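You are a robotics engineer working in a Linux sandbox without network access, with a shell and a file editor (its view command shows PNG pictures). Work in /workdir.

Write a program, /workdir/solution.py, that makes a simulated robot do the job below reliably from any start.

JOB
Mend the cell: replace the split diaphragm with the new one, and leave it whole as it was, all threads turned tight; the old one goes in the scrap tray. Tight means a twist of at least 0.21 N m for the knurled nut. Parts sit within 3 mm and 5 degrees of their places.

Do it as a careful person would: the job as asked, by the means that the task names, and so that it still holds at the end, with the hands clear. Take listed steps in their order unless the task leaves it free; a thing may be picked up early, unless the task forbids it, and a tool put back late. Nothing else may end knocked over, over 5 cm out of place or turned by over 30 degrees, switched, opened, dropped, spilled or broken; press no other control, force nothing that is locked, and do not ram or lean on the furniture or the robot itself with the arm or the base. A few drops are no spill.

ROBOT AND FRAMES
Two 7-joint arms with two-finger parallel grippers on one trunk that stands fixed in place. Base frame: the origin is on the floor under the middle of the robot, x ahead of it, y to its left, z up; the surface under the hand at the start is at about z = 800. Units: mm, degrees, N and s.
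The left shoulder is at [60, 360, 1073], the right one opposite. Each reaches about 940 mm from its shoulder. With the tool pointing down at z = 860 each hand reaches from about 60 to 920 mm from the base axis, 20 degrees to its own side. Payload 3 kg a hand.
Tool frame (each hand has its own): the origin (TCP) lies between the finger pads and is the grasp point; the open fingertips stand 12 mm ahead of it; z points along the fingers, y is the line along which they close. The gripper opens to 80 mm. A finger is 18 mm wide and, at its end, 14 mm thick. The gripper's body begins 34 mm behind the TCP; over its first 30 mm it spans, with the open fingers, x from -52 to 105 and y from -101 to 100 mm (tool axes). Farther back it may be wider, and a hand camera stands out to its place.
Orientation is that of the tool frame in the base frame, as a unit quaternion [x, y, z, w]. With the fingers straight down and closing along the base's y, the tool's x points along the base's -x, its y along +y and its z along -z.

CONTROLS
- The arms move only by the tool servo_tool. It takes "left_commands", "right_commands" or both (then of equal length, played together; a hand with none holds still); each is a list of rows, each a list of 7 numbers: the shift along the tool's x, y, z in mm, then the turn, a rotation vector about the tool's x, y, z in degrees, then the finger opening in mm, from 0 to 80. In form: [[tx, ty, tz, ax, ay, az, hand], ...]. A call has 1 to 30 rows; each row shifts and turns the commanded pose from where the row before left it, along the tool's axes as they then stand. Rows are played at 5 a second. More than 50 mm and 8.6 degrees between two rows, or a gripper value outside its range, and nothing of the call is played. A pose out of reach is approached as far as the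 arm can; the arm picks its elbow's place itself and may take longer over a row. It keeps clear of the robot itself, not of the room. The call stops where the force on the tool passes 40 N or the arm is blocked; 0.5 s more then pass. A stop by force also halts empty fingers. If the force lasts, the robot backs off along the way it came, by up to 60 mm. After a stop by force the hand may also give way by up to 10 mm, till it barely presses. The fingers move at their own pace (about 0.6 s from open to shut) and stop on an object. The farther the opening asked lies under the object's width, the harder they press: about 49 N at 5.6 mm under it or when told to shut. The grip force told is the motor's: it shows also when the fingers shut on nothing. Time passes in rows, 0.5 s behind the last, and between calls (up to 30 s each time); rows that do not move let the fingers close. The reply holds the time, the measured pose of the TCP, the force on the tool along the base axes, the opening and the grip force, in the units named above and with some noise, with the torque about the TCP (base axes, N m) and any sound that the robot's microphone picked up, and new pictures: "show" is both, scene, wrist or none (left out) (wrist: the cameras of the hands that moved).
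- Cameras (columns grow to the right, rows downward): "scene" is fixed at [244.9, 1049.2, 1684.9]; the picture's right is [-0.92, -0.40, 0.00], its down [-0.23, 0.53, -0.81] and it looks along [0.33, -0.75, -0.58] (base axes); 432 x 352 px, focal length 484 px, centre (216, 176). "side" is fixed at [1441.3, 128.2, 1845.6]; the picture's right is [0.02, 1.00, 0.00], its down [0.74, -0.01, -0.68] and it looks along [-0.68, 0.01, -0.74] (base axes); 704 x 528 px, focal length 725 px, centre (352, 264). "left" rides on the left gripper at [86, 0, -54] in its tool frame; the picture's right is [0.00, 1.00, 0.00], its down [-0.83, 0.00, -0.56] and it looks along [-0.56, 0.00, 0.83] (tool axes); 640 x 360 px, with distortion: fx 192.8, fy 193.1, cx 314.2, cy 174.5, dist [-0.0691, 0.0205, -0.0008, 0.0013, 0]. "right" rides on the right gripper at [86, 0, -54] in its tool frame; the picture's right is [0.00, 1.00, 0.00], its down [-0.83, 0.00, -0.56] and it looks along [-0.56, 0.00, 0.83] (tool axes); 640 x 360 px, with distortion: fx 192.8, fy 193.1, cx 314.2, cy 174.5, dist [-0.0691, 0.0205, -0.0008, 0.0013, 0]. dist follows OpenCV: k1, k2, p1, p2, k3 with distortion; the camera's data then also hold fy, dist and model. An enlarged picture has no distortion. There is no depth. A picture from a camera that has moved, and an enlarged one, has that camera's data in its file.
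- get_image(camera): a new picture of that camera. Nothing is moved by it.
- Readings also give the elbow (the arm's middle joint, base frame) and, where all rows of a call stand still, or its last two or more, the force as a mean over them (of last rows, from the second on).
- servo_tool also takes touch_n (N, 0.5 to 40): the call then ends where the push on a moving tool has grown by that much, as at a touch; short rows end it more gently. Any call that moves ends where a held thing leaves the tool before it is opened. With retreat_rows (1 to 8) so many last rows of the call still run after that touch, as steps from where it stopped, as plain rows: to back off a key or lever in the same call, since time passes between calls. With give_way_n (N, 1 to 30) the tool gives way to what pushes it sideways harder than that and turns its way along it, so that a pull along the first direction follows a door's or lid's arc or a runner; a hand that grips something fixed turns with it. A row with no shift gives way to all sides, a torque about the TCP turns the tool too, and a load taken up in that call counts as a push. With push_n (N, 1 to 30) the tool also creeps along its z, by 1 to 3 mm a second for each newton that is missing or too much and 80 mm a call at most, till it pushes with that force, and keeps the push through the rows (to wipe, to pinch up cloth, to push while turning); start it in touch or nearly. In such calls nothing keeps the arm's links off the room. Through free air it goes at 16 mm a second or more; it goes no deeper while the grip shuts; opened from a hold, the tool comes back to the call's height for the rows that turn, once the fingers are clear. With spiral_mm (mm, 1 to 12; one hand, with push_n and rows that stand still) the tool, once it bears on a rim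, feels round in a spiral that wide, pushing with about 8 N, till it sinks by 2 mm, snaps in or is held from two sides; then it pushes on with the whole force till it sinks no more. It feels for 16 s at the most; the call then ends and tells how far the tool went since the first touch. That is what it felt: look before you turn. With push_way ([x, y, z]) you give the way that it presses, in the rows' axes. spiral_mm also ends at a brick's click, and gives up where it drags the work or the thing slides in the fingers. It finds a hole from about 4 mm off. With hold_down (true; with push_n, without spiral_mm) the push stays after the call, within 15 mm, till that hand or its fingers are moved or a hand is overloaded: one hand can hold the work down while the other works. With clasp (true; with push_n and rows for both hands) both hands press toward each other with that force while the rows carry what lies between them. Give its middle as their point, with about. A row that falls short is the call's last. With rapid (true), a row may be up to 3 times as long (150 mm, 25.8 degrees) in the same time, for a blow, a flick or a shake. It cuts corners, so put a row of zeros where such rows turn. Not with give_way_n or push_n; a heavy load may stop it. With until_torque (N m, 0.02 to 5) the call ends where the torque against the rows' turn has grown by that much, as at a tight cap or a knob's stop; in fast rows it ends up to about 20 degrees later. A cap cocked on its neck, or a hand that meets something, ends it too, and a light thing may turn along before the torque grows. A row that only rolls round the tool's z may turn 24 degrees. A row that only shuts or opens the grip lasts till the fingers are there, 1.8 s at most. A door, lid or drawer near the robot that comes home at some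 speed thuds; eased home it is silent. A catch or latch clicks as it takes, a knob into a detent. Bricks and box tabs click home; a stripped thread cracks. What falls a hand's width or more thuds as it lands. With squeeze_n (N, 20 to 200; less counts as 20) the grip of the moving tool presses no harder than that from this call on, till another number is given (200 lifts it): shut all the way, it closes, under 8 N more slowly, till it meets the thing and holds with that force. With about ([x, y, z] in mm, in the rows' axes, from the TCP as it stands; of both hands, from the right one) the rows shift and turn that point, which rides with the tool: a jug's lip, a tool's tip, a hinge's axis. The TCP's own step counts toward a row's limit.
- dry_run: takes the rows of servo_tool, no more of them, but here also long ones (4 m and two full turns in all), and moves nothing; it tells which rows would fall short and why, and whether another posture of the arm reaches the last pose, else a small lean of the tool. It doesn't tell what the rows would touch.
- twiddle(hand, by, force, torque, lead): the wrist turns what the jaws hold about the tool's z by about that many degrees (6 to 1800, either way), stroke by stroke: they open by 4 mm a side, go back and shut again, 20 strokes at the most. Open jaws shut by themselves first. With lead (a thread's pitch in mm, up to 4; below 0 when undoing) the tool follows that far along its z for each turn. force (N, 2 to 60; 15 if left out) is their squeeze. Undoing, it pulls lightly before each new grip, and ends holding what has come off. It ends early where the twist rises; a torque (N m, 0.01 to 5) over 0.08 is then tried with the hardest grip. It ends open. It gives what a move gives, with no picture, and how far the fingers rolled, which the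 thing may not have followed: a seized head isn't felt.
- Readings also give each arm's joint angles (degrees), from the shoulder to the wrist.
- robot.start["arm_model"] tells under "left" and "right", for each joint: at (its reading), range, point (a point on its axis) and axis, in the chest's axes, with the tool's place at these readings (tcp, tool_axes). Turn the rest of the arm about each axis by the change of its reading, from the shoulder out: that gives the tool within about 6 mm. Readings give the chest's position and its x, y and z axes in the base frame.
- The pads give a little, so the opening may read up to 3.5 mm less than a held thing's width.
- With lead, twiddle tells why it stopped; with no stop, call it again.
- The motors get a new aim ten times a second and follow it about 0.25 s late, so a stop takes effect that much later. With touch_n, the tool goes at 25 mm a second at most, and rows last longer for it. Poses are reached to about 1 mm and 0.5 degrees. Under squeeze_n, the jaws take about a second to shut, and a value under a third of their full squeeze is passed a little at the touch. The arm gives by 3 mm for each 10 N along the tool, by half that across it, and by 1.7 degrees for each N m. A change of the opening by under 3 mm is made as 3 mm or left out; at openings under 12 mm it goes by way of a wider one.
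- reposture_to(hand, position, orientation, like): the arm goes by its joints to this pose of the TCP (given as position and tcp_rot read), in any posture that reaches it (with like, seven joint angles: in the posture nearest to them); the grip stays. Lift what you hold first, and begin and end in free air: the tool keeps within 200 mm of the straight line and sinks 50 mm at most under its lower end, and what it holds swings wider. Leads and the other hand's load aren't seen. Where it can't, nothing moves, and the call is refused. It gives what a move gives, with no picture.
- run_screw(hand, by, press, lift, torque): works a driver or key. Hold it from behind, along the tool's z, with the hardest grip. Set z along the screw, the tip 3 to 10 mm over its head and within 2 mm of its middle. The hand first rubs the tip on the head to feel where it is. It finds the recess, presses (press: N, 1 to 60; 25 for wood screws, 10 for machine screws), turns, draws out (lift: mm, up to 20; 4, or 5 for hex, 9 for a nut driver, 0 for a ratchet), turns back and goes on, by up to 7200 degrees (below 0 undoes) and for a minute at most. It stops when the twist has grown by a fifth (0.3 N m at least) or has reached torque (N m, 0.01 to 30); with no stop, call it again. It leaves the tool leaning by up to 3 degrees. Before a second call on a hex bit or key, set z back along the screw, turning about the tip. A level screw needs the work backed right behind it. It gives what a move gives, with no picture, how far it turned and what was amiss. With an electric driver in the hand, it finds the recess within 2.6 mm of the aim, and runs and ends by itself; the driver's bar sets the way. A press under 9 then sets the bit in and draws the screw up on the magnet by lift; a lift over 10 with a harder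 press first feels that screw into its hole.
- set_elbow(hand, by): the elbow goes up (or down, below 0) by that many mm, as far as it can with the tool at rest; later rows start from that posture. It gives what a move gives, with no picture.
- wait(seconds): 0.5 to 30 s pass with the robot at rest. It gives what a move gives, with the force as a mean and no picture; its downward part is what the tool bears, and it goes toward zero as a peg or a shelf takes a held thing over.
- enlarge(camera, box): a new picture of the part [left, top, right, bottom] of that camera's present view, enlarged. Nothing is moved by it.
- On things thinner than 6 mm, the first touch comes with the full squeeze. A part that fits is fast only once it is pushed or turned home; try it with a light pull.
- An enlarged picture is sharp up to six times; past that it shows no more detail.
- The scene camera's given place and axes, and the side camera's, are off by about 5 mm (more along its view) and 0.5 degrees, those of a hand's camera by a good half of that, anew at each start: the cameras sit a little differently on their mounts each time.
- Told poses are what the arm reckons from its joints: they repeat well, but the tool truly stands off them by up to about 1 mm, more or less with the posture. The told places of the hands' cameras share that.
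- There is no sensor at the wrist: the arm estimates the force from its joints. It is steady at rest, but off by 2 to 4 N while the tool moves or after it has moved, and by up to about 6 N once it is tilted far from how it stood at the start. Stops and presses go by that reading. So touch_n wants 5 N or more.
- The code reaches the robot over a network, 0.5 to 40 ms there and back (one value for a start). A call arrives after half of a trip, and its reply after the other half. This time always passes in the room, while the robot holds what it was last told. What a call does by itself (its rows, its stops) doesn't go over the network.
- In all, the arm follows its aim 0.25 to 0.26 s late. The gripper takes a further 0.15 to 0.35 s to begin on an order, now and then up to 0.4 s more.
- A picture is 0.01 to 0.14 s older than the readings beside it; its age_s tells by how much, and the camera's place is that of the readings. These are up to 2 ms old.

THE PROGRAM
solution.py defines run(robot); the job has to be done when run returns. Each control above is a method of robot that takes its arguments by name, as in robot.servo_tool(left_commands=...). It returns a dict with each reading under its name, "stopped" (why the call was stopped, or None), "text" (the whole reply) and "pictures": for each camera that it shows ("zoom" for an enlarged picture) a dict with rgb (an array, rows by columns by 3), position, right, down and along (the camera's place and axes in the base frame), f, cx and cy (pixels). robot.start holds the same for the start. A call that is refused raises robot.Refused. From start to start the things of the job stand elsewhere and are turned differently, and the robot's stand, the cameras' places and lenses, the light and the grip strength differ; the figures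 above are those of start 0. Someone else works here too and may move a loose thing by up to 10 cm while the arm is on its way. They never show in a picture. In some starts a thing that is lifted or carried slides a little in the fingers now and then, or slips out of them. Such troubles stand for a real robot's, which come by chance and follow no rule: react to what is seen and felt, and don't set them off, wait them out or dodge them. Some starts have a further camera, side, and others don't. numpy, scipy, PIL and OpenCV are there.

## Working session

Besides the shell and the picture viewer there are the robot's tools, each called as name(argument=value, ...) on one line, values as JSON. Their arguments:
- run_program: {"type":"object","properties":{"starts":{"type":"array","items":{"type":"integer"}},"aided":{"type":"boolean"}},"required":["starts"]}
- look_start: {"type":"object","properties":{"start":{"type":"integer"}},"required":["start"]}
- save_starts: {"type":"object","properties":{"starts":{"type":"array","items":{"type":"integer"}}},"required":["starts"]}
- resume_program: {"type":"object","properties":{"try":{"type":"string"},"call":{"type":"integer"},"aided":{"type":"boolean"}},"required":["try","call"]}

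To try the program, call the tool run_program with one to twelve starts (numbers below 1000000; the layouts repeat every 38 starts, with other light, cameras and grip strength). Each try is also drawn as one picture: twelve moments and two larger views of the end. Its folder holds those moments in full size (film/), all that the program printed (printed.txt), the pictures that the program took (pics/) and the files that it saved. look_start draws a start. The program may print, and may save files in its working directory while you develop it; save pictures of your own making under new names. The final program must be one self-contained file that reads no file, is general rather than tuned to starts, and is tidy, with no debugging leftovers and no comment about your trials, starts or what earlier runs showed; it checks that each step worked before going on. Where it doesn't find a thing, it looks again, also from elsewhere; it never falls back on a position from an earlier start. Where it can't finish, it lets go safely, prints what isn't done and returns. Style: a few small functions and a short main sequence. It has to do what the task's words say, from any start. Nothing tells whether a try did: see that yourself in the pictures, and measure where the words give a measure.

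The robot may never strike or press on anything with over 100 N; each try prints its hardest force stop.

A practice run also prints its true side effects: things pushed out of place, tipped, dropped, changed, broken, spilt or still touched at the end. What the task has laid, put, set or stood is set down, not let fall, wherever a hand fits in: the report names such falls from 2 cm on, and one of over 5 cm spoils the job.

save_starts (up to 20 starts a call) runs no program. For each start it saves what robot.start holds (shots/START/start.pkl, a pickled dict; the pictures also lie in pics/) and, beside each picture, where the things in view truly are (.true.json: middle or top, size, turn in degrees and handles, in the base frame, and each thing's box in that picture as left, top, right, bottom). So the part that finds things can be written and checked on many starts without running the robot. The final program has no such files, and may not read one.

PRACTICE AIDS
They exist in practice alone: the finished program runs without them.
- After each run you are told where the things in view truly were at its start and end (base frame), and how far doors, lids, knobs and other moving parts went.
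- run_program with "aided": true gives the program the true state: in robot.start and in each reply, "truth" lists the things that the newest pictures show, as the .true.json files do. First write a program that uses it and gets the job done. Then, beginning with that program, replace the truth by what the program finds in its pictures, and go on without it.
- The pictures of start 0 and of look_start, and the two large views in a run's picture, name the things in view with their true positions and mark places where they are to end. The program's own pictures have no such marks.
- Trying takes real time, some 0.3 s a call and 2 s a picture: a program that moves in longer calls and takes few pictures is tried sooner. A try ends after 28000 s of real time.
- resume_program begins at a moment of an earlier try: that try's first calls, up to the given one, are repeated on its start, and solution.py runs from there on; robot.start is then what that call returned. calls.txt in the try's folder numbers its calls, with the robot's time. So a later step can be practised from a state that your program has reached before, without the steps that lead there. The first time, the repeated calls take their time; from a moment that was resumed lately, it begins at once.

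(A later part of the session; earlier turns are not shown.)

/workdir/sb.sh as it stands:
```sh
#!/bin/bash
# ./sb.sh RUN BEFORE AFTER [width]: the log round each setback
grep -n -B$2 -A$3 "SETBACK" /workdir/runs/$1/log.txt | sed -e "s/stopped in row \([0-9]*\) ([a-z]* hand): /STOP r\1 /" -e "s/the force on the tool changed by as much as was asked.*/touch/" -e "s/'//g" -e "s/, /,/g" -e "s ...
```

```bash
cd /workdir && ./sb.sh 018_start70 3 7 190 | grep -v "touch_n: 8" ; echo; ./sb.sh 018_start71 3 7 190 | grep -v "touch_n: 8"
```

```text
155- 307.3 #154 l 1 {squeeze_n: 200} p [719.1,61.2,893.7] F [-2.0,2.3,1.1] o 26.4 33.4 j [4,46,27,82,-22,58,-175] 
156- 310.3 #155 l 12 {} p [718.6,60.7,896.7] F [-0.7,1.3,-1.3] o 26.4 33.5 j [42,44,-23,82,19,57,80] 
157- 312.2 #156 l 6 {touch_n: 10} p [718.5,60.7,917.2] F [-2.6,2.1,-0.4] o 18.3 0.0 j [42,42,-23,82,18,59,81] STOP r6 the held thing left the tool; the commanded pose is now the 
158: 312.2 SETBACK the nut slipped out of the fingers
159- 313.5 #157 l 1 {} p [718.5,60.7,917.1] F [-2.6,2.2,-0.3] o 79.5 0.0 j [42,42,-23,82,18,59,81] 
160- 316.7 #158 l 13 {rapid: True} p [700.7,69.1,1000.9] F [-0.7,1.6,-0.1] o 79.5 0.1 j [31,31,-9,85,5,64,-3] 
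161- 316.7 TRUTH [(knurled n,[652.0,250.0,810.0],0,-134.0),(knurled n,[719.0,62.0,884.0],0,-44.0),(knurled n,[651.0,320.0,810.0],0,-121.0)]
162- 316.7 SIGHT #159 nut near [718.5 60.7 845. 0. ] -> OK [718.43 61.39 894.2 -0.23 0. -0. ] q 0.83 [(knurled n,[719.0,62.0,884.0],0,-44.0)]
163- 321.3 #160 l 17 {rapid: True} p [718.6,61.5,929.0] F [-1.4,-1.1,1.0] o 79.5 0.0 j [11,41,18,82,-14,60,-179] 
164- 322.6 #161 l 1 {} p [718.7,61.5,929.0] F [-1.5,-1.0,1.0] o 37.1 0.1 j [11,41,18,82,-14,60,-179] 
--
205- 399.6 #202 l 6 {touch_n: 10} p [719.7,60.6,916.4] F [-2.6,2.4,0.5] o 26.4 33.0 j [45,44,-28,81,22,60,79] 
206- 399.6 ===== lay the nut aside call 202
207- 402.6 #203 l 12 {rapid: True} p [581.9,250.0,854.6] F [0.6,-1.4,0.7] o 18.3 0.1 j [34,19,-21,131,13,32,-9] STOP r12 the held thing left the tool; the commanded pose is now the 
208: 402.6 SETBACK the nut slipped out of the fingers
209- 404.3 #204 l 1 {} p [581.6,249.6,854.7] F [0.5,-1.3,0.6] o 79.5 0.0 j [34,19,-21,131,13,32,-9] 
210- 406.6 #205 l 9 {} p [561.9,254.6,1000.9] F [-0.1,1.7,0.5] o 79.5 0.0 j [36,-1,-24,131,0,50,0] 
211- 406.6 TRUTH [(knurled n,[652.0,250.0,810.0],0,-134.0),(knurled n,[579.0,250.0,810.0],0,-120.0),(knurled n,[651.0,320.0,810.0],0,-121.0)]
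212- 406.6 SIGHT #206 nut near [581.9 250. 845. -0. ] -> OK [578. 249.85 823.37 0.14 -0.48 -0. ] q 0.97 [(knurled n,[579.0,250.0,810.0],0,-120.0)]
213- 409.6 #207 l 8 {} p [578.4,249.9,887.0] F [-1.0,1.5,0.8] o 79.5 0.1 j [34,14,-21,132,9,35,-6] 
214- 410.8 #208 l 1 {} p [578.3,250.0,887.1] F [-0.9,1.7,0.8] o 41.5 0.0 j [34,14,-21,132,9,35,-6] 
215- 410.8 SIGHT #209 nut near [578. 249.85 823.37 -0. ] -> OK [579.04 249.57 820.46 0.19 0.1 -0. ] q 0.93 [(knurled n,[579.0,250.0,810.0],0,-120.0)]
--
235- 438.6 #228 l 1 {squeeze_n: 45} p [741.6,108.9,882.9] F [-0.4,2.1,1.0] o 47.6 34.5 j [34,45,-18,82,16,56,16] 
236- 441.0 #229 l 9 {touch_n: 20} p [741.4,109.1,918.0] F [0.8,1.1,-1.8] o 47.6 34.6 j [34,42,-19,81,15,59,16] 
237- 443.1 #230 l 11 {} p [752.7,288.6,918.0] F [-0.1,0.2,-1.1] o 39.1 0.0 j [21,37,-19,91,14,55,-8] STOP r8 the held thing left the tool; the commanded pose is now the 
238: 443.1 SETBACK the flange slipped out of the fingers
239- 444.4 #231 l 1 {} p [752.5,288.4,918.5] F [-0.5,0.4,-1.3] o 79.5 0.1 j [21,37,-19,91,14,55,-8] 
240- 446.5 #232 l 8 {} p [732.6,290.2,1000.3] F [-2.6,0.1,-0.6] o 79.5 0.1 j [23,27,-20,93,10,62,-6] 
241- 446.5 TRUTH [(clamp fla,[758.0,237.0,813.0],5,-114.0)]
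242- 446.5 SIGHT #233 flange near [752.7 288.6 845. 4.27] -> NONE [738.45 251.01 831.22 0.17 1.11 -12. ] q 0.50 []
243- 451.0 #234 l 9 {} p [653.0,288.8,1100.7] F [-0.9,0.1,-1.5] o 79.5 0.0 j [26,8,-21,105,3,68,5] 
244- 451.0 TRUTH [(clamp fla,[758.0,237.0,813.0],5,-114.0)]
245- 451.0 TRUTH [(clamp fla,[758.0,237.0,813.0],5,-114.0)]
--
305- 553.3 #295 l 1 {squeeze_n: 45} p [499.8,-0.8,815.2] F [0.5,0.3,0.8] o 51.6 2.3 j [26,28,13,123,-12,30,8] 
306- 555.6 #296 l 9 {touch_n: 20} p [500.0,-0.8,849.9] F [-0.9,1.2,-0.8] o 51.6 1.4 j [25,24,14,123,-10,34,7] 
307- 559.0 #297 l 14 {} p [742.0,109.3,897.9] F [0.6,2.1,2.2] o 51.6 0.6 j [11,43,12,81,-10,57,-31] 
308: 559.0 SETBACK the new diaphragm slipped out of the fingers
309- 560.3 #298 l 1 {} p [742.0,109.3,897.9] F [0.4,2.0,2.5] o 80.0 0.1 j [11,43,12,81,-10,57,-31] 
310- 562.9 #299 l 10 {rapid: True} p [723.2,116.6,1000.2] F [0.4,1.2,0.7] o 80.0 0.0 j [14,32,7,84,-4,64,2] 
311- 562.9 TRUTH [(new diaph,[741.0,111.0,852.0],0,-89.0),(split dia,[665.0,-133.0,809.0],0,-149.0)]
312- 562.9 SIGHT #300 new diaphragm near [742. 109.3 845. 39.87] -> OK [741.9 110.22 857.88 -0.57 -0.07 39.87] q 0.81 [(new diaph,[741.0,111.0,852.0],0,-89.0)]
313- 562.9 ===== fit the flange call 300
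314- 567.1 #301 l 12 {} p [752.0,289.7,884.4] F [0.2,-1.4,0.4] o 80.0 0.0 j [4,38,2,92,-1,51,1] 
315- 568.0 #302 l 1 {} p [752.4,289.7,885.2] F [0.0,-1.2,1.0] o 62.1 0.0 j [4,38,2,91,-1,51,1] 

210- 403.1 #207 l 1 {squeeze_n: 45} p [767.4,152.7,814.8] F [0.5,0.8,-1.3] o 51.8 0.4 j [26,53,-12,77,12,51,6] 
211- 404.3 #208 l 1 {} p [767.4,152.7,814.8] F [0.5,0.9,-1.4] o 67.7 0.1 j [26,53,-12,77,12,51,6] 
212: 404.3 SETBACK the fingers missed the new diaphragm
213- 405.4 #209 l 1 {} p [767.4,152.7,814.8] F [0.5,0.9,-1.4] o 79.9 0.0 j [26,53,-12,77,12,51,6] 
214- 408.0 #210 l 10 {rapid: True} p [748.2,158.1,1000.3] F [0.6,1.3,-2.3] o 79.9 0.1 j [26,35,-14,80,8,66,-4] 
215- 408.0 TRUTH [(new diaph,[767.0,153.0,805.0],0,-7.0),(split dia,[627.0,-270.0,809.0],0,-99.0)]
216- 408.0 SIGHT #211 new diaphragm near [767.15 152.56 845. -0.27] -> OK [766.96 151.93 811.24 0.11 -0.39 -0.27] q 0.91 [(new diaph,[767.0,153.0,805.0],0,-7.0)]
217- 411.5 #212 l 9 {rapid: True} p [766.5,152.6,874.4] F [-2.6,-0.8,-2.6] o 79.9 0.1 j [27,47,-15,78,13,56,6] 
218- 412.7 #213 l 1 {} p [766.9,152.6,874.6] F [-2.3,-0.5,-2.5] o 67.7 0.0 j [27,48,-15,78,13,56,6] 
219- 412.7 SIGHT #214 new diaphragm near [766.96 151.93 811.24 -0.27] -> OK [767.04 152.07 811.09 0.03 0.59 -0.27] q 0.84 [(new diaph,[767.0,153.0,805.0],0,-7.0)]
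--
223- 418.5 #218 l 1 {squeeze_n: 45} p [767.0,152.2,814.8] F [0.1,-0.8,-0.2] o 49.6 2.5 j [26,53,-13,77,14,52,5] 
224- 420.8 #219 l 9 {touch_n: 20} p [767.6,152.1,849.8] F [-0.7,3.0,-0.7] o 52.2 0.1 j [26,50,-14,77,13,54,6] 
225: 420.8 SETBACK the new diaphragm slipped out of the fingers
226- 422.0 #220 l 1 {} p [767.7,152.2,849.9] F [-0.8,3.0,-0.6] o 79.9 0.1 j [26,50,-14,77,13,54,6] 
227- 424.3 #221 l 9 {rapid: True} p [747.7,157.6,1000.7] F [0.6,1.0,-1.3] o 79.9 0.0 j [26,34,-13,80,8,66,-4] 
228- 424.3 TRUTH [(new diaph,[767.0,153.0,805.0],0,-7.0),(split dia,[627.0,-270.0,809.0],0,-99.0)]
229- 424.3 SIGHT #222 new diaphragm near [767.6 152.1 845. -0.27] -> OK [766.43 152.36 814.02 0.9 2.6 -0.27] q 0.93 [(new diaph,[767.0,153.0,805.0],0,-7.0)]
230- 427.9 #223 l 9 {rapid: True} p [765.6,152.6,877.3] F [-1.2,-0.2,-1.3] o 79.9 0.0 j [27,47,-15,79,13,56,11] 
231- 429.0 #224 l 1 {} p [766.5,152.8,877.5] F [-1.8,-1.5,-1.7] o 68.1 0.1 j [27,47,-15,78,13,56,11] 
232- 429.0 SIGHT #225 new diaphragm near [766.43 152.36 814.02 -0.27] -> OK [767.17 152.29 811.28 -0.11 0.79 -0.27] q 0.87 [(new diaph,[767.0,153.0,805.0],0,-7.0)]
```

```bash
cd /workdir && ./sb.sh 018_start50 7 7 190 ; echo; ./sb.sh 018_start65 3 12 190 | head -50
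```

```text
211- 404.4 #208 l 2 {touch_n: 8} p [667.2,-98.1,814.6] F [-0.3,-2.2,-0.9] o 68.1 0.0 j [24,60,20,67,-20,57,15] 
212- 405.5 #209 l 1 {squeeze_n: 45} p [667.2,-98.2,814.8] F [-0.3,-2.2,-0.2] o 51.4 1.0 j [24,60,20,67,-20,57,15] 
213- 407.8 #210 l 9 {touch_n: 20} p [667.5,-98.1,850.0] F [-1.0,-1.2,-1.1] o 51.4 1.0 j [24,56,21,68,-20,60,15] 
214- 410.8 #211 l 12 {} p [631.6,66.6,896.2] F [0.5,-0.6,1.2] o 51.4 1.1 j [1,32,28,106,-20,47,-18] 
215- 410.8 SIGHT #212 new diaphragm near [632.45 66.62 893. -57.27] -> OK [631.77 65.51 892.22 0.11 -0.19 -57.27] q 0.93 [(new diaph,[631.0,66.0,887.0],0,33.0)]
216- 412.3 #213 l 4 {touch_n: 8} p [632.6,67.4,884.2] F [0.7,-0.5,0.9] o 51.4 1.4 j [2,33,28,106,-20,46,-18] 
217- 413.4 #214 l 3 {touch_n: 8} p [632.6,67.3,875.4] F [1.1,0.6,0.8] o 51.4 0.6 j [2,34,27,106,-21,45,-17] 
218: 413.4 SETBACK the new diaphragm slipped out of the fingers
219- 414.5 #215 l 1 {} p [631.9,68.1,875.8] F [1.3,0.7,1.0] o 80.0 0.1 j [2,34,27,106,-21,45,-18] 
220- 417.1 #216 l 10 {rapid: True} p [616.0,75.8,1001.5] F [-0.6,-0.8,-0.6] o 80.0 0.1 j [2,19,27,106,-10,58,6] 
221- 417.1 TRUTH [(new diaph,[632.0,67.0,852.0],0,32.0),(split dia,[505.0,-114.0,809.0],0,-119.0)]
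222- 417.1 SIGHT #217 new diaphragm near [632.6 67.3 845. 2.58] -> OK [639.3 63.28 850.56 4.3 7.24 2.58] q 0.86 [(new diaph,[632.0,67.0,852.0],0,32.0)]
223- 420.7 #218 l 9 {rapid: True} p [638.8,63.8,914.6] F [1.4,-2.2,1.0] o 80.0 0.0 j [7,30,23,103,-14,50,33] 
224- 421.8 #219 l 1 {} p [639.2,63.3,914.6] F [1.4,-2.0,1.1] o 68.0 0.1 j [7,30,23,104,-14,49,33] 
225- 421.8 SIGHT #220 new diaphragm near [639.3 63.28 850.56 2.58] -> OK [639.24 67.68 850.63 -0.07 0.18 2.58] q 0.55 [(new diaph,[632.0,67.0,852.0],0,32.0)]
--
233- 433.2 #228 l 4 {touch_n: 8} p [629.9,69.0,887.0] F [0.3,-0.6,0.8] o 52.8 5.8 j [11,29,18,108,-19,44,43] 
234- 434.3 #229 l 3 {touch_n: 8} p [630.3,69.3,879.2] F [0.4,0.0,0.1] o 52.8 5.9 j [12,30,17,108,-20,43,44] 
235- 435.2 #230 l 2 {touch_n: 8} p [630.3,69.3,874.8] F [1.0,0.2,0.5] o 52.8 5.9 j [12,31,17,108,-20,42,44] 
236- 437.8 #231 l 10 {touch_n: 8} p [631.0,69.3,861.7] F [1.3,1.7,5.0] o 52.9 9.6 j [12,32,17,108,-21,40,44] 
237- 439.5 #232 l 1 {} p [630.9,69.3,861.7] F [1.9,-0.4,-0.2] o 63.0 0.0 j [12,32,17,108,-20,40,44] 
238- 441.0 #233 l 5 {} p [630.6,69.2,918.9] F [1.9,-1.0,1.0] o 63.0 0.0 j [11,26,18,107,-17,47,42] 
239- 441.0 SIGHT #234 new diaphragm near [632.45 66.62 858. 2.76] -> OK [635.97 66.31 858.4 -0.1 0.05 2.76] q 0.74 [(new diaph,[631.0,67.0,855.0],7,36.0)]
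240: 441.0 SETBACK the new diaphragm does not sit right
241- 443.3 #235 l 7 {} p [635.7,66.4,922.1] F [2.3,-1.8,1.8] o 63.0 0.1 j [9,28,20,104,-12,50,38] 
242- 444.2 #236 l 1 {} p [635.8,66.4,922.1] F [2.3,-1.7,1.7] o 68.0 0.0 j [9,28,20,104,-12,50,38] 
243- 444.2 SIGHT #237 new diaphragm near [635.97 66.31 858.4 2.76] -> OK [633.71 66.15 860.02 -0.13 -0.34 2.76] q 0.68 [(new diaph,[631.0,67.0,855.0],7,36.0)]
244- 447.0 #238 l 11 {touch_n: 8} p [633.5,66.4,876.0] F [-0.4,-2.3,1.0] o 68.0 0.0 j [10,32,19,106,-14,45,39] 
245- 448.1 #239 l 3 {touch_n: 8} p [634.0,65.9,867.6] F [-0.9,-2.4,0.7] o 68.0 0.1 j [10,33,18,105,-14,44,39] 
246- 449.1 #240 l 2 {touch_n: 8} p [633.9,66.0,864.5] F [-0.4,-2.0,1.2] o 68.0 0.1 j [10,33,18,105,-15,44,39] 
247- 450.2 #241 l 1 {squeeze_n: 45} p [633.7,66.1,864.5] F [1.1,-0.4,1.1] o 52.8 10.1 j [10,33,18,106,-15,44,39] 

208- 395.7 #205 r 1 {squeeze_n: 45} p [819.5,-63.4,816.7] F [1.3,2.2,3.4] o 51.7 1.4 j [12,70,15,48,-4,57,-56] 
209- 398.1 #206 r 9 {touch_n: 20} p [819.5,-62.4,851.3] F [1.8,-0.3,0.4] o 51.8 0.7 j [12,66,15,50,-4,59,-56] 
210- 401.6 #207 r 14 {} p [497.9,-2.0,851.1] F [0.3,0.9,2.5] o 51.6 0.5 j [32,21,6,132,-7,15,5] 
211: 401.6 SETBACK the new diaphragm slipped out of the fingers
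212- 402.7 #208 l 1 {} p [378.5,504.4,1129.8] F [-1.6,0.9,0.0] o 79.6 0.1 j [4,-42,-23,145,-16,75,-9] 
213- 408.1 #209 r 24 {} p [376.5,-504.5,1130.1] F [3.6,0.0,0.8] o 51.6 0.6 j [2,-41,-21,145,-14,75,-11] 
214- 412.8 #210 l 21 {} p [482.4,10.1,999.7] F [-1.1,-0.2,-0.2] o 79.6 0.1 j [31,5,9,124,-1,52,1] 
215- 412.8 TRUTH [(new diaph,[377.0,-504.0,1115.0],12,-76.0),(split dia,[727.0,-263.0,809.0],0,-94.0)]
216- 412.8 SIGHT #211 new diaphragm near [497.9 -2. 845. 2.31] -> NONE [515.79 28.1 816.06 -0.04 -0.03 2.31] q 0.04 []
217- 416.4 #212 l 10 {rapid: True} p [397.4,-2.5,1101.3] F [-1.1,-1.4,-0.1] o 79.6 0.1 j [32,-11,14,126,3,65,44] 
218- 416.4 TRUTH [(new diaph,[377.0,-504.0,1115.0],12,-76.0),(split dia,[727.0,-263.0,809.0],0,-94.0)]
219- 416.4 TRUTH [(new diaph,[377.0,-504.0,1115.0],12,-76.0),(split dia,[727.0,-263.0,809.0],0,-94.0)]
220- 416.4 SIGHT #214 new diaphragm near [ 358.4 -434. 811. 2.31] -> NONE [ 360.49 -435.92 811.32 -0.26 1.39 2.31] q 0.51 []
221- 416.4 TRUTH [(new diaph,[377.0,-504.0,1115.0],12,-76.0),(split dia,[727.0,-263.0,809.0],0,-94.0)]
222- 416.4 SIGHT #215 new diaphragm near [ 779.9 -419. 811. 2.31] -> OK [ 765.53 -418.41 819.19 1.3 0.4 2.31] q 0.58 []
223- 421.4 #216 l 18 {} p [377.4,503.8,1132.1] F [0.3,-2.4,-0.9] o 79.6 0.1 j [12,-45,-29,144,-20,77,-5] 
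224- 426.1 #217 r 21 {} p [765.6,-418.0,882.0] F [0.3,-0.3,1.5] o 51.6 0.7 j [8,41,-16,88,13,53,-7] 
225- 427.2 #218 r 1 {} p [765.6,-417.9,881.9] F [0.3,-0.2,1.6] o 67.7 0.1 j [8,41,-16,88,13,53,-7] 
226- 427.2 SIGHT #219 new diaphragm near [ 765.53 -418.41 819.19 2.31] -> NONE [ 754.83 -428.81 818.84 0.04 0.04 2.31] q 0.39 []
227: 427.2 SETBACK the new diaphragm is not where it was expected
228- 428.0 #220 l 1 {} p [377.5,503.9,1132.0] F [1.1,-1.5,-2.2] o 79.6 0.0 j [12,-44,-29,144,-20,77,-5] 
229- 432.8 #221 r 21 {} p [379.7,-504.3,1130.9] F [1.2,-0.2,1.1] o 67.7 0.0 j [2,-41,-21,145,-14,75,-11] 
230- 438.8 #222 l 27 {} p [583.9,-218.3,999.0] F [-0.6,0.2,0.3] o 79.6 0.0 j [46,52,3,50,-2,79,1] 
231- 438.8 TRUTH [(new diaph,[804.0,-372.0,805.0],180,-7.0),(split dia,[727.0,-263.0,809.0],0,-94.0)]
232- 438.8 SIGHT #223 new diaphragm near [ 765.53 -418.41 845. 2.31] -> OK [ 730.94 -402.66 831.71 1.59 0.23 2.31] q 0.57 []
233- 446.2 #224 l 27 {} p [379.4,503.7,1132.4] F [1.2,-0.8,0.6] o 79.6 0.2 j [13,-45,-29,144,-21,77,-4] 
234- 450.7 #225 r 20 {} p [730.8,-401.6,896.0] F [0.5,-0.1,1.8] o 67.7 0.0 j [10,34,-15,98,11,49,-7] 
235- 451.5 #226 r 1 {} p [730.9,-401.5,896.4] F [0.5,-0.1,1.9] o 67.7 0.1 j [10,34,-15,98,11,49,-7] 
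236- 451.5 SIGHT #227 new diaphragm near [ 730.94 -402.66 831.71 2.31] -> NONE [ 728.89 -418.19 831.88 -0.03 -0.01 2.31] q 0.33 []
237: 451.5 SETBACK the new diaphragm is not where it was expected
238- 452.3 #228 l 1 {} p [379.5,503.6,1132.4] F [1.5,-1.4,-0.1] o 79.6 0.0 j [13,-45,-29,144,-21,77,-4] 
239- 456.8 #229 r 20 {} p [380.5,-504.6,1129.7] F [1.4,-0.6,0.6] o 67.7 0.1 j [2,-41,-22,145,-15,75,-10] 
240- 462.8 #230 l 27 {} p [577.7,-230.3,1001.6] F [-0.9,-1.2,-0.2] o 79.6 0.1 j [48,55,1,44,-1,81,0] 
241- 462.8 TRUTH [(new diaph,[804.0,-372.0,805.0],180,-7.0),(split dia,[727.0,-263.0,809.0],0,-94.0)]
242- 462.8 SIGHT #231 new diaphragm near [ 730.94 -402.66 845. 2.31] -> OK [ 696.36 -415.78 820.92 -0.17 0.79 2.31] q 0.67 []
243- 470.2 #232 l 27 {} p [379.7,504.4,1127.2] F [-0.4,-2.3,-2.0] o 79.6 0.0 j [12,-44,-30,145,-21,76,-5] 
244- 474.7 #233 r 20 {} p [696.6,-414.8,885.9] F [0.9,2.7,0.3] o 67.7 0.1 j [10,30,-17,107,12,45,-8] 
245- 475.4 #234 r 1 {} p [696.6,-414.8,886.0] F [0.9,2.7,0.3] o 67.7 0.0 j [10,30,-17,107,12,45,-8] 
246- 475.4 SIGHT #235 new diaphragm near [ 696.36 -415.78 820.92 2.31] -> NONE [ 694.42 -424.85 820.55 0.03 -0.02 2.31] q 0.32 []
247: 475.4 SETBACK the new diaphragm is not where it was expected
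248- 476.3 #236 l 1 {} p [379.5,504.5,1127.4] F [0.3,-2.7,1.1] o 79.6 0.1 j [12,-44,-30,145,-21,76,-5] 
249- 480.8 #237 r 20 {} p [379.8,-503.2,1129.8] F [1.1,0.4,1.4] o 67.7 0.1 j [3,-41,-22,145,-15,74,-10] 
250- 487.0 #238 l 27 {} p [559.1,-244.9,1002.0] F [-0.3,-0.5,1.3] o 79.6 0.0 j [49,54,4,46,-3,80,1] 
251- 487.0 TRUTH [(new diaph,[804.0,-372.0,805.0],180,-7.0),(split dia,[727.0,-263.0,809.0],0,-94.0)]
252- 487.0 SIGHT #239 new diaphragm near [ 696.36 -415.78 845. 2.31] -> OK [ 679.57 -412.13 826.01 1.15 -0.26 2.31] q 0.65 []
253- 494.4 #240 l 27 {} p [378.7,503.5,1130.6] F [0.9,-0.1,-1.1] o 79.6 0.1 j [13,-45,-30,144,-21,77,-4] 
254- 498.8 #241 r 19 {} p [677.9,-411.9,888.7] F [1.6,0.7,1.7] o 67.7 0.1 j [12,27,-17,111,11,44,-7] 
255- 499.5 #242 r 1 {} p [677.9,-411.9,889.0] F [1.7,0.7,1.7] o 67.7 0.0 j [12,27,-17,111,11,44,-7] 
256- 499.5 SIGHT #243 new diaphragm near [ 679.57 -412.13 826.01 2.31] -> NONE [ 684.19 -426.01 825.2 0.06 0.08 2.31] q 0.46 []
257: 499.5 SETBACK the new diaphragm is not where it was expected
```

```bash
cd /workdir && ./sb.sh 018_start74 6 7 190 ; echo; ./sb.sh 018_start76 4 12 190 | head -40
```

```text
206- 381.1 #203 l 1 {squeeze_n: 45} p [774.5,56.6,813.6] F [1.4,0.9,-0.1] o 51.8 0.9 j [31,63,-14,59,14,59,12] 
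207- 383.4 #204 l 9 {touch_n: 20} p [774.0,56.8,849.1] F [0.5,0.1,-1.2] o 51.5 1.0 j [31,59,-14,61,14,62,12] 
208- 386.2 #205 l 11 {rapid: True} p [657.9,9.8,895.6] F [1.8,0.5,0.1] o 51.8 2.3 j [37,37,-8,92,6,51,-27] 
209- 386.2 SIGHT #206 new diaphragm near [658.16 10.24 893. -54.29] -> OK [658.24 9.15 890.36 -0.13 0.36 -54.29] q 0.96 [(new diaph,[658.0,9.0,885.0],0,-105.0)]
210- 387.6 #207 l 4 {touch_n: 8} p [657.9,10.3,884.9] F [1.9,0.2,0.1] o 51.5 1.5 j [37,37,-7,93,6,50,-28] 
211- 388.8 #208 l 3 {touch_n: 8} p [657.3,10.9,877.5] F [2.0,0.4,0.7] o 51.5 0.1 j [36,38,-7,93,6,49,-28] 
212: 388.8 SETBACK the new diaphragm slipped out of the fingers
213- 389.9 #209 l 1 {} p [657.2,10.9,877.6] F [2.0,0.3,0.9] o 79.4 0.0 j [36,38,-7,93,6,49,-28] 
214- 392.4 #210 l 10 {rapid: True} p [641.2,20.9,1000.1] F [1.1,-0.2,0.1] o 79.4 0.2 j [41,26,-13,94,6,61,-4] 
215- 392.4 TRUTH [(new diaph,[658.0,10.0,852.0],0,-108.0),(split dia,[621.0,-166.0,809.0],0,-47.0)]
216- 392.4 SIGHT #211 new diaphragm near [657.3 10.9 845. 4.35] -> OK [658.34 10.24 857.27 -0.47 -0.39 4.35] q 0.83 [(new diaph,[658.0,10.0,852.0],0,-108.0)]
217- 392.4 ===== fit the flange call 211
218- 396.6 #212 l 12 {} p [478.0,30.6,884.7] F [1.8,-0.4,-0.3] o 79.4 0.1 j [46,14,-7,131,3,35,-2] 
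219- 397.7 #213 l 1 {} p [477.9,30.7,884.8] F [1.9,-0.4,-0.2] o 61.4 0.1 j [46,14,-7,131,3,35,-2] 
--
239- 424.6 #232 l 11 {touch_n: 8} p [567.9,151.6,835.8] F [1.0,-0.7,0.9] o 41.9 0.0 j [35,23,-12,127,9,31,-24] 
240- 425.7 #233 l 3 {touch_n: 8} p [567.7,151.3,827.7] F [1.2,-1.0,0.9] o 41.9 0.0 j [34,24,-12,127,9,30,-24] 
241- 426.6 #234 l 2 {touch_n: 8} p [567.8,151.2,823.5] F [1.0,-0.9,0.5] o 41.9 0.0 j [34,25,-11,127,9,29,-25] 
242- 427.7 #235 l 1 {squeeze_n: 45} p [567.7,151.2,823.5] F [0.7,-1.0,0.5] o 27.0 28.6 j [34,25,-11,127,9,29,-25] 
243- 430.1 #236 l 9 {touch_n: 20} p [568.4,151.7,858.4] F [1.1,0.5,-1.0] o 27.0 28.1 j [35,20,-12,127,8,33,-23] 
244- 432.2 #237 l 12 {rapid: True} p [679.1,46.2,932.9] F [0.4,0.4,0.1] o 18.9 0.1 j [44,36,-21,90,15,57,54] STOP r8 the held thing left the tool; the commanded pose is now the 
245: 432.2 SETBACK the nut slipped out of the fingers
246- 433.8 #238 l 1 {} p [679.1,46.6,932.9] F [0.4,0.3,-0.3] o 80.0 0.1 j [44,36,-21,90,15,57,54] 
247- 436.3 #239 l 10 {rapid: True} p [660.9,55.1,1000.7] F [1.8,-0.6,-0.8] o 80.0 0.0 j [37,26,-12,94,6,61,-3] 
248- 436.3 TRUTH []
249- 436.3 SIGHT #240 nut near [679.1 46.2 845. -22.44] -> NONE [649.68 19.55 897.29 -1.27 -2.72 -22.44] q 0.53 []
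250- 439.6 #241 l 10 {rapid: True} p [579.1,46.0,1099.7] F [0.9,0.4,0.1] o 80.0 0.1 j [43,9,-12,103,2,68,30] 
251- 439.6 TRUTH []
252- 439.6 TRUTH []
--
290- 469.6 #271 l 2 {touch_n: 8} p [711.9,14.4,903.3] F [0.9,-0.8,-0.1] o 26.7 31.5 j [38,46,-14,76,12,60,82] 
291- 471.5 #272 l 7 {touch_n: 8} p [712.0,14.4,890.7] F [1.0,-0.5,-0.2] o 26.7 31.0 j [38,46,-14,77,12,59,82] 
292- 476.6 #273 l 23 {rapid: True} p [711.7,13.8,895.7] F [1.1,-0.5,-1.6] o 26.4 28.1 j [4,50,34,77,-29,61,-169] 
293- 477.5 #274 l 1 {} p [712.5,14.9,895.5] F [1.4,-0.6,-1.1] o 36.3 0.0 j [4,50,34,76,-29,61,-169] 
294- 479.0 #275 l 5 {} p [711.7,14.9,955.7] F [1.8,0.1,-0.5] o 36.3 0.0 j [4,46,35,75,-26,67,-170] 
295- 479.0 SIGHT #276 nut near [712. 14.34 894. 0. ] -> NONE [715.86 12.81 892.7 0.12 -0.11 -0. ] q 0.41 [(knurled n,[712.0,14.0,884.0],180,-176.0)]
296: 479.0 SETBACK the nut is not where it was expected
297- 480.9 #277 l 1 {} p [711.7,14.7,955.9] F [2.1,0.2,-0.7] o 80.0 0.0 j [4,46,36,75,-27,67,-170] 
298- 481.9 #278 set_elbow l p [711.8,15.0,955.4] F [1.6,0.3,-0.3] j [9,44,27,75,-20,66,-173]
299- 485.8 #279 l 17 {rapid: True} p [693.8,23.3,1000.2] F [1.7,-0.6,-0.5] o 80.0 0.0 j [28,34,0,80,0,66,0] 
300- 485.8 TRUTH [(knurled n,[712.0,14.0,884.0],180,-176.0),(knurled n,[637.0,160.0,810.0],0,-143.0),(knurled n,[578.0,219.0,810.0],0,-109.0)]
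301- 485.8 SIGHT #280 nut near [712. 14.34 845. 0. ] -> OK [711.4 14.46 886.55 1.19 -1.68 0. ] q 0.66 [(knurled n,[712.0,14.0,884.0],180,-176.0)]
302- 489.3 #281 l 11 {rapid: True} p [712.7,14.5,930.6] F [1.0,-0.6,0.1] o 80.0 0.0 j [38,43,-14,76,11,62,84] 
303- 490.9 #282 l 1 {} p [712.6,14.5,930.5] F [1.0,-0.6,0.1] o 37.5 0.0 j [38,43,-14,76,11,62,84] 
--
315- 513.8 #294 l 1 {squeeze_n: 25} p [712.1,14.7,895.6] F [0.7,0.6,1.1] o 26.0 21.1 j [36,46,-12,77,10,58,85] 
316- 516.7 #295 l 12 {} p [712.1,14.3,893.4] F [0.4,1.1,1.8] o 26.0 21.1 j [4,51,34,76,-29,62,-172] 
317- 517.8 #296 l 1 {} p [712.0,14.4,892.2] F [0.9,-0.1,-0.5] o 36.0 0.1 j [4,51,34,76,-29,62,-172] 
318- 521.1 #297 l 14 {} p [712.5,14.2,894.1] F [0.6,0.9,0.7] o 36.0 0.1 j [37,46,-12,77,10,58,85] 
319- 522.3 #298 l 1 {squeeze_n: 25} p [712.1,15.2,893.6] F [1.1,0.4,0.4] o 26.0 22.7 j [37,46,-12,77,10,58,85] 
320- 525.2 #299 l 12 {} p [712.2,14.3,893.9] F [0.8,-0.7,1.5] o 17.1 3.9 j [3,51,35,76,-31,62,-171] STOP r12 the held thing left the tool; the commanded pose is now the 
321: 525.2 SETBACK the nut slipped out of the fingers
322- 526.7 #300 l 1 {} p [712.2,14.5,893.9] F [1.1,0.3,-0.3] o 79.4 0.1 j [3,51,35,76,-31,62,-172] 
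323- 527.9 #301 set_elbow l p [712.0,14.1,893.9] F [0.8,-0.3,-0.6] j [16,46,16,77,-14,58,-179]
324- 532.1 #302 l 18 {rapid: True} p [694.7,24.3,1000.4] F [1.9,0.2,0.1] o 79.4 0.1 j [36,34,-10,80,7,66,-3] 
325- 532.1 TRUTH []
326- 532.1 SIGHT #303 nut near [712.2 14.3 845. 0. ] -> OK [708.64 16.36 887.78 0.47 1.44 0. ] q 0.73 []
327- 534.9 #304 l 7 {rapid: True} p [708.3,16.4,951.2] F [1.5,-0.2,-0.4] o 79.4 0.1 j [38,41,-14,77,10,63,7] 
328- 536.8 #305 l 1 {} p [708.3,16.5,951.2] F [1.5,-0.1,-0.3] o 41.5 0.1 j [38,41,-14,77,10,63,7] 
329- 536.8 SIGHT #306 nut near [708.64 16.36 887.78 0. ] -> NONE [708.68 15.45 886. -0.09 0.14 0. ] q 0.53 []
330: 536.8 SETBACK the nut is not where it was expected
331- 538.2 #307 l 1 {} p [708.3,16.5,951.2] F [1.5,-0.1,-0.4] o 79.7 0.1 j [38,41,-14,77,10,63,7] 
332- 540.1 #308 l 7 {rapid: True} p [691.0,25.3,999.7] F [0.1,-0.5,0.9] o 79.7 0.1 j [37,34,-12,81,7,66,-4] 
333- 540.1 TRUTH []
334- 540.1 SIGHT #309 nut near [708.64 16.36 845. 0. ] -> OK [708.24 16.46 887.97 0.62 1.49 0. ] q 0.75 []
335- 542.9 #310 l 7 {rapid: True} p [708.5,17.2,951.2] F [1.3,-0.4,-0.2] o 79.7 0.0 j [37,41,-12,77,9,63,7] 
336- 545.2 #311 l 1 {} p [708.4,17.3,951.2] F [1.3,-0.5,-0.1] o 40.9 0.1 j [37,41,-12,77,9,63,7] 
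337- 545.2 SIGHT #312 nut near [708.24 16.46 887.97 0. ] -> OK [708.75 15.44 885.89 0.25 0.19 -0. ] q 0.56 []
338- 548.2 #313 l 12 {touch_n: 8} p [709.4,16.1,900.8] F [1.7,0.4,0.0] o 40.9 0.0 j [36,44,-12,78,10,58,7] 
339- 549.3 #314 l 3 {touch_n: 8} p [708.4,15.0,892.8] F [1.8,0.1,-0.1] o 40.9 0.1 j [36,45,-12,79,10,57,7] 
340- 550.3 #315 l 2 {touch_n: 8} p [708.7,15.2,889.2] F [1.7,0.2,-0.2] o 40.9 0.1 j [36,45,-11,79,10,57,7] 
341- 551.4 #316 l 1 {squeeze_n: 45} p [708.8,15.6,889.1] F [2.0,1.3,-0.1] o 27.0 31.4 j [36,45,-11,79,10,57,7] 
342- 552.7 #317 l 9 {touch_n: 20} p [708.0,15.7,890.9] F [-1.4,1.1,2.5] o 27.0 30.3 j [36,45,-11,79,10,57,7] STOP r4 touch
343- 554.0 #318 l 1 {} p [708.0,15.6,890.8] F [1.7,-0.8,-0.6] o 36.9 0.1 j [36,45,-11,79,10,57,7] 
344: 554.0 SETBACK the nut does not come free
345- 559.6 #319 l 25 {} p [379.5,502.5,1129.8] F [1.2,-0.5,0.5] o 36.9 0.0 j [14,-45,-30,144,-21,77,-4] 

110- 222.8 #111 l 12 {} p [704.7,203.3,897.5] F [0.1,-0.3,0.0] o 27.2 43.3 j [33,33,-22,100,15,49,81] 
111- 224.5 #112 l 6 {touch_n: 10} p [704.9,203.3,916.8] F [0.2,-1.8,-2.3] o 27.2 42.9 j [33,32,-22,100,14,51,82] 
112- 224.5 ===== lay the nut aside call 112
113- 227.3 #113 l 11 {rapid: True} p [589.2,254.8,855.4] F [-0.3,-0.2,1.8] o 18.1 0.0 j [21,19,-9,130,6,32,-4] STOP r11 the held thing left the tool; the commanded pose is now the 
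114: 227.3 SETBACK the nut slipped out of the fingers
115- 229.3 #114 l 1 {} p [589.1,254.9,855.2] F [-0.3,-0.2,1.6] o 80.0 0.2 j [21,19,-9,130,6,32,-4] 
116- 231.6 #115 l 9 {} p [569.6,258.8,1000.5] F [0.4,-0.7,0.5] o 80.0 0.0 j [22,0,-10,130,0,50,0] 
117- 231.6 TRUTH [(knurled n,[638.0,305.0,810.0],0,-129.0),(knurled n,[700.0,109.0,876.0],0,-93.0),(knurled n,[459.0,323.0,813.0],90,-117.0)]
118- 231.6 SIGHT #116 nut near [589.2 254.8 845. 0. ] -> NONE [629.49 241.96 855.53 1.1 1.18 -0. ] q 0.33 []
119- 235.0 #117 l 10 {} p [489.7,256.0,1100.2] F [1.0,0.1,0.4] o 80.0 0.0 j [20,-20,-6,135,-2,65,15] 
120- 235.0 TRUTH [(knurled n,[638.0,305.0,810.0],0,-129.0),(knurled n,[700.0,109.0,876.0],0,-93.0),(knurled n,[459.0,323.0,813.0],90,-117.0)]
121- 235.0 TRUTH [(knurled n,[638.0,305.0,810.0],0,-129.0),(knurled n,[700.0,109.0,876.0],0,-93.0),(knurled n,[459.0,323.0,813.0],90,-117.0)]
122- 235.0 SIGHT #119 nut near [773.7 73.3 820. 0. ] -> NONE [766.98 76.13 828.15 0. 1.89 -0. ] q 0.36 []
123- 235.0 TRUTH [(knurled n,[638.0,305.0,810.0],0,-129.0),(knurled n,[700.0,109.0,876.0],0,-93.0),(knurled n,[459.0,323.0,813.0],90,-117.0)]
124- 235.0 SIGHT #120 nut near [461.7 322.3 820. 0. ] -> NONE [454.31 327.42 828.09 0.16 -0.01 0. ] q 0.45 [(knurled n,[459.0,323.0,813.0],90,-117.0)]
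125- 235.0 TRUTH [(knurled n,[638.0,305.0,810.0],0,-129.0),(knurled n,[700.0,109.0,876.0],0,-93.0),(knurled n,[459.0,323.0,813.0],90,-117.0)]
126- 235.0 SIGHT #121 nut near [794.7 128.8 820. 0. ] -> NONE [783.05 127.74 819.97 0.39 0.76 -0. ] q 0.49 []
--
171- 258.6 TRUTH [(knurled n,[638.0,305.0,810.0],0,-129.0),(knurled n,[700.0,109.0,876.0],0,-93.0),(knurled n,[459.0,323.0,813.0],90,-117.0)]
172- 258.6 SIGHT #150 nut near [652.2 88.3 820. 0. ] -> NONE [651.54 90.16 820.38 0.5 -0.17 0. ] q 0.29 []
173- 258.6 TRUTH [(knurled n,[638.0,305.0,810.0],0,-129.0),(knurled n,[700.0,109.0,876.0],0,-93.0),(knurled n,[459.0,323.0,813.0],90,-117.0)]
174- 258.6 SIGHT #151 nut near [791.7 79.3 820. 0. ] -> NONE [789.76 80.36 819.93 0.47 0.28 -0. ] q 0.25 []
175: 258.6 SETBACK the nut is nowhere to be seen
176- 260.0 #152 l 1 {} p [699.1,254.4,1100.7] F [0.3,0.1,-0.1] o 80.0 0.0 j [22,17,-15,92,5,71,6] 
177- 262.8 #153 l 11 {} p [569.2,258.6,1000.7] F [-0.5,0.0,0.6] o 80.0 0.1 j [24,0,-13,130,0,50,0] 
178- 262.8 TRUTH [(knurled n,[638.0,305.0,810.0],0,-129.0),(knurled n,[700.0,109.0,876.0],0,-93.0),(knurled n,[459.0,323.0,813.0],90,-117.0)]
179- 262.8 SIGHT #154 nut near [589.2 254.8 845. 0. ] -> NONE [583.59 289.33 900.3 0.54 -0.66 0. ] q 0.35 []
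180- 266.1 #155 l 10 {} p [489.9,255.6,1100.5] F [0.1,-0.1,-0.3] o 80.0 0.1 j [26,-20,-12,135,-4,65,17] 
181- 266.1 TRUTH [(knurled n,[638.0,305.0,810.0],0,-129.0),(knurled n,[700.0,109.0,876.0],0,-93.0),(knurled n,[459.0,323.0,813.0],90,-117.0)]
182- 266.1 TRUTH [(knurled n,[638.0,305.0,810.0],0,-129.0),(knurled n,[700.0,109.0,876.0],0,-93.0),(knurled n,[459.0,323.0,813.0],90,-117.0)]
183- 266.1 SIGHT #157 nut near [772.2 73.3 820. 0. ] -> NONE [775.15 71.29 820.28 0.74 0.65 0. ] q 0.31 []
184- 266.1 TRUTH [(knurled n,[638.0,305.0,810.0],0,-129.0),(knurled n,[700.0,109.0,876.0],0,-93.0),(knurled n,[459.0,323.0,813.0],90,-117.0)]
185- 266.1 SIGHT #158 nut near [461.7 322.3 820. 0. ] -> NONE [454.13 327.09 828.06 -1.09 -0.3 -0. ] q 0.46 [(knurled n,[459.0,323.0,813.0],90,-117.0)]
186- 266.1 TRUTH [(knurled n,[638.0,305.0,810.0],0,-129.0),(knurled n,[700.0,109.0,876.0],0,-93.0),(knurled n,[459.0,323.0,813.0],90,-117.0)]
187- 266.1 SIGHT #159 nut near [797.7 134.8 820. 0. ] -> NONE [792. 135.21 827.96 0.19 2.88 -0. ] q 0.49 []
--
232- 289.4 TRUTH [(knurled n,[638.0,305.0,810.0],0,-129.0),(knurled n,[700.0,109.0,876.0],0,-93.0),(knurled n,[459.0,323.0,813.0],90,-117.0)]
233- 289.4 SIGHT #188 nut near [652.2 88.3 820. 0. ] -> NONE [651.78 93.67 828.29 0.81 -0.73 0. ] q 0.33 []
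234- 289.4 TRUTH [(knurled n,[638.0,305.0,810.0],0,-129.0),(knurled n,[700.0,109.0,876.0],0,-93.0),(knurled n,[459.0,323.0,813.0],90,-117.0)]
235- 289.4 SIGHT #189 nut near [790.2 79.3 820. 0. ] -> NONE [785.81 84.2 828.3 -1.72 -0.89 0. ] q 0.28 []
```

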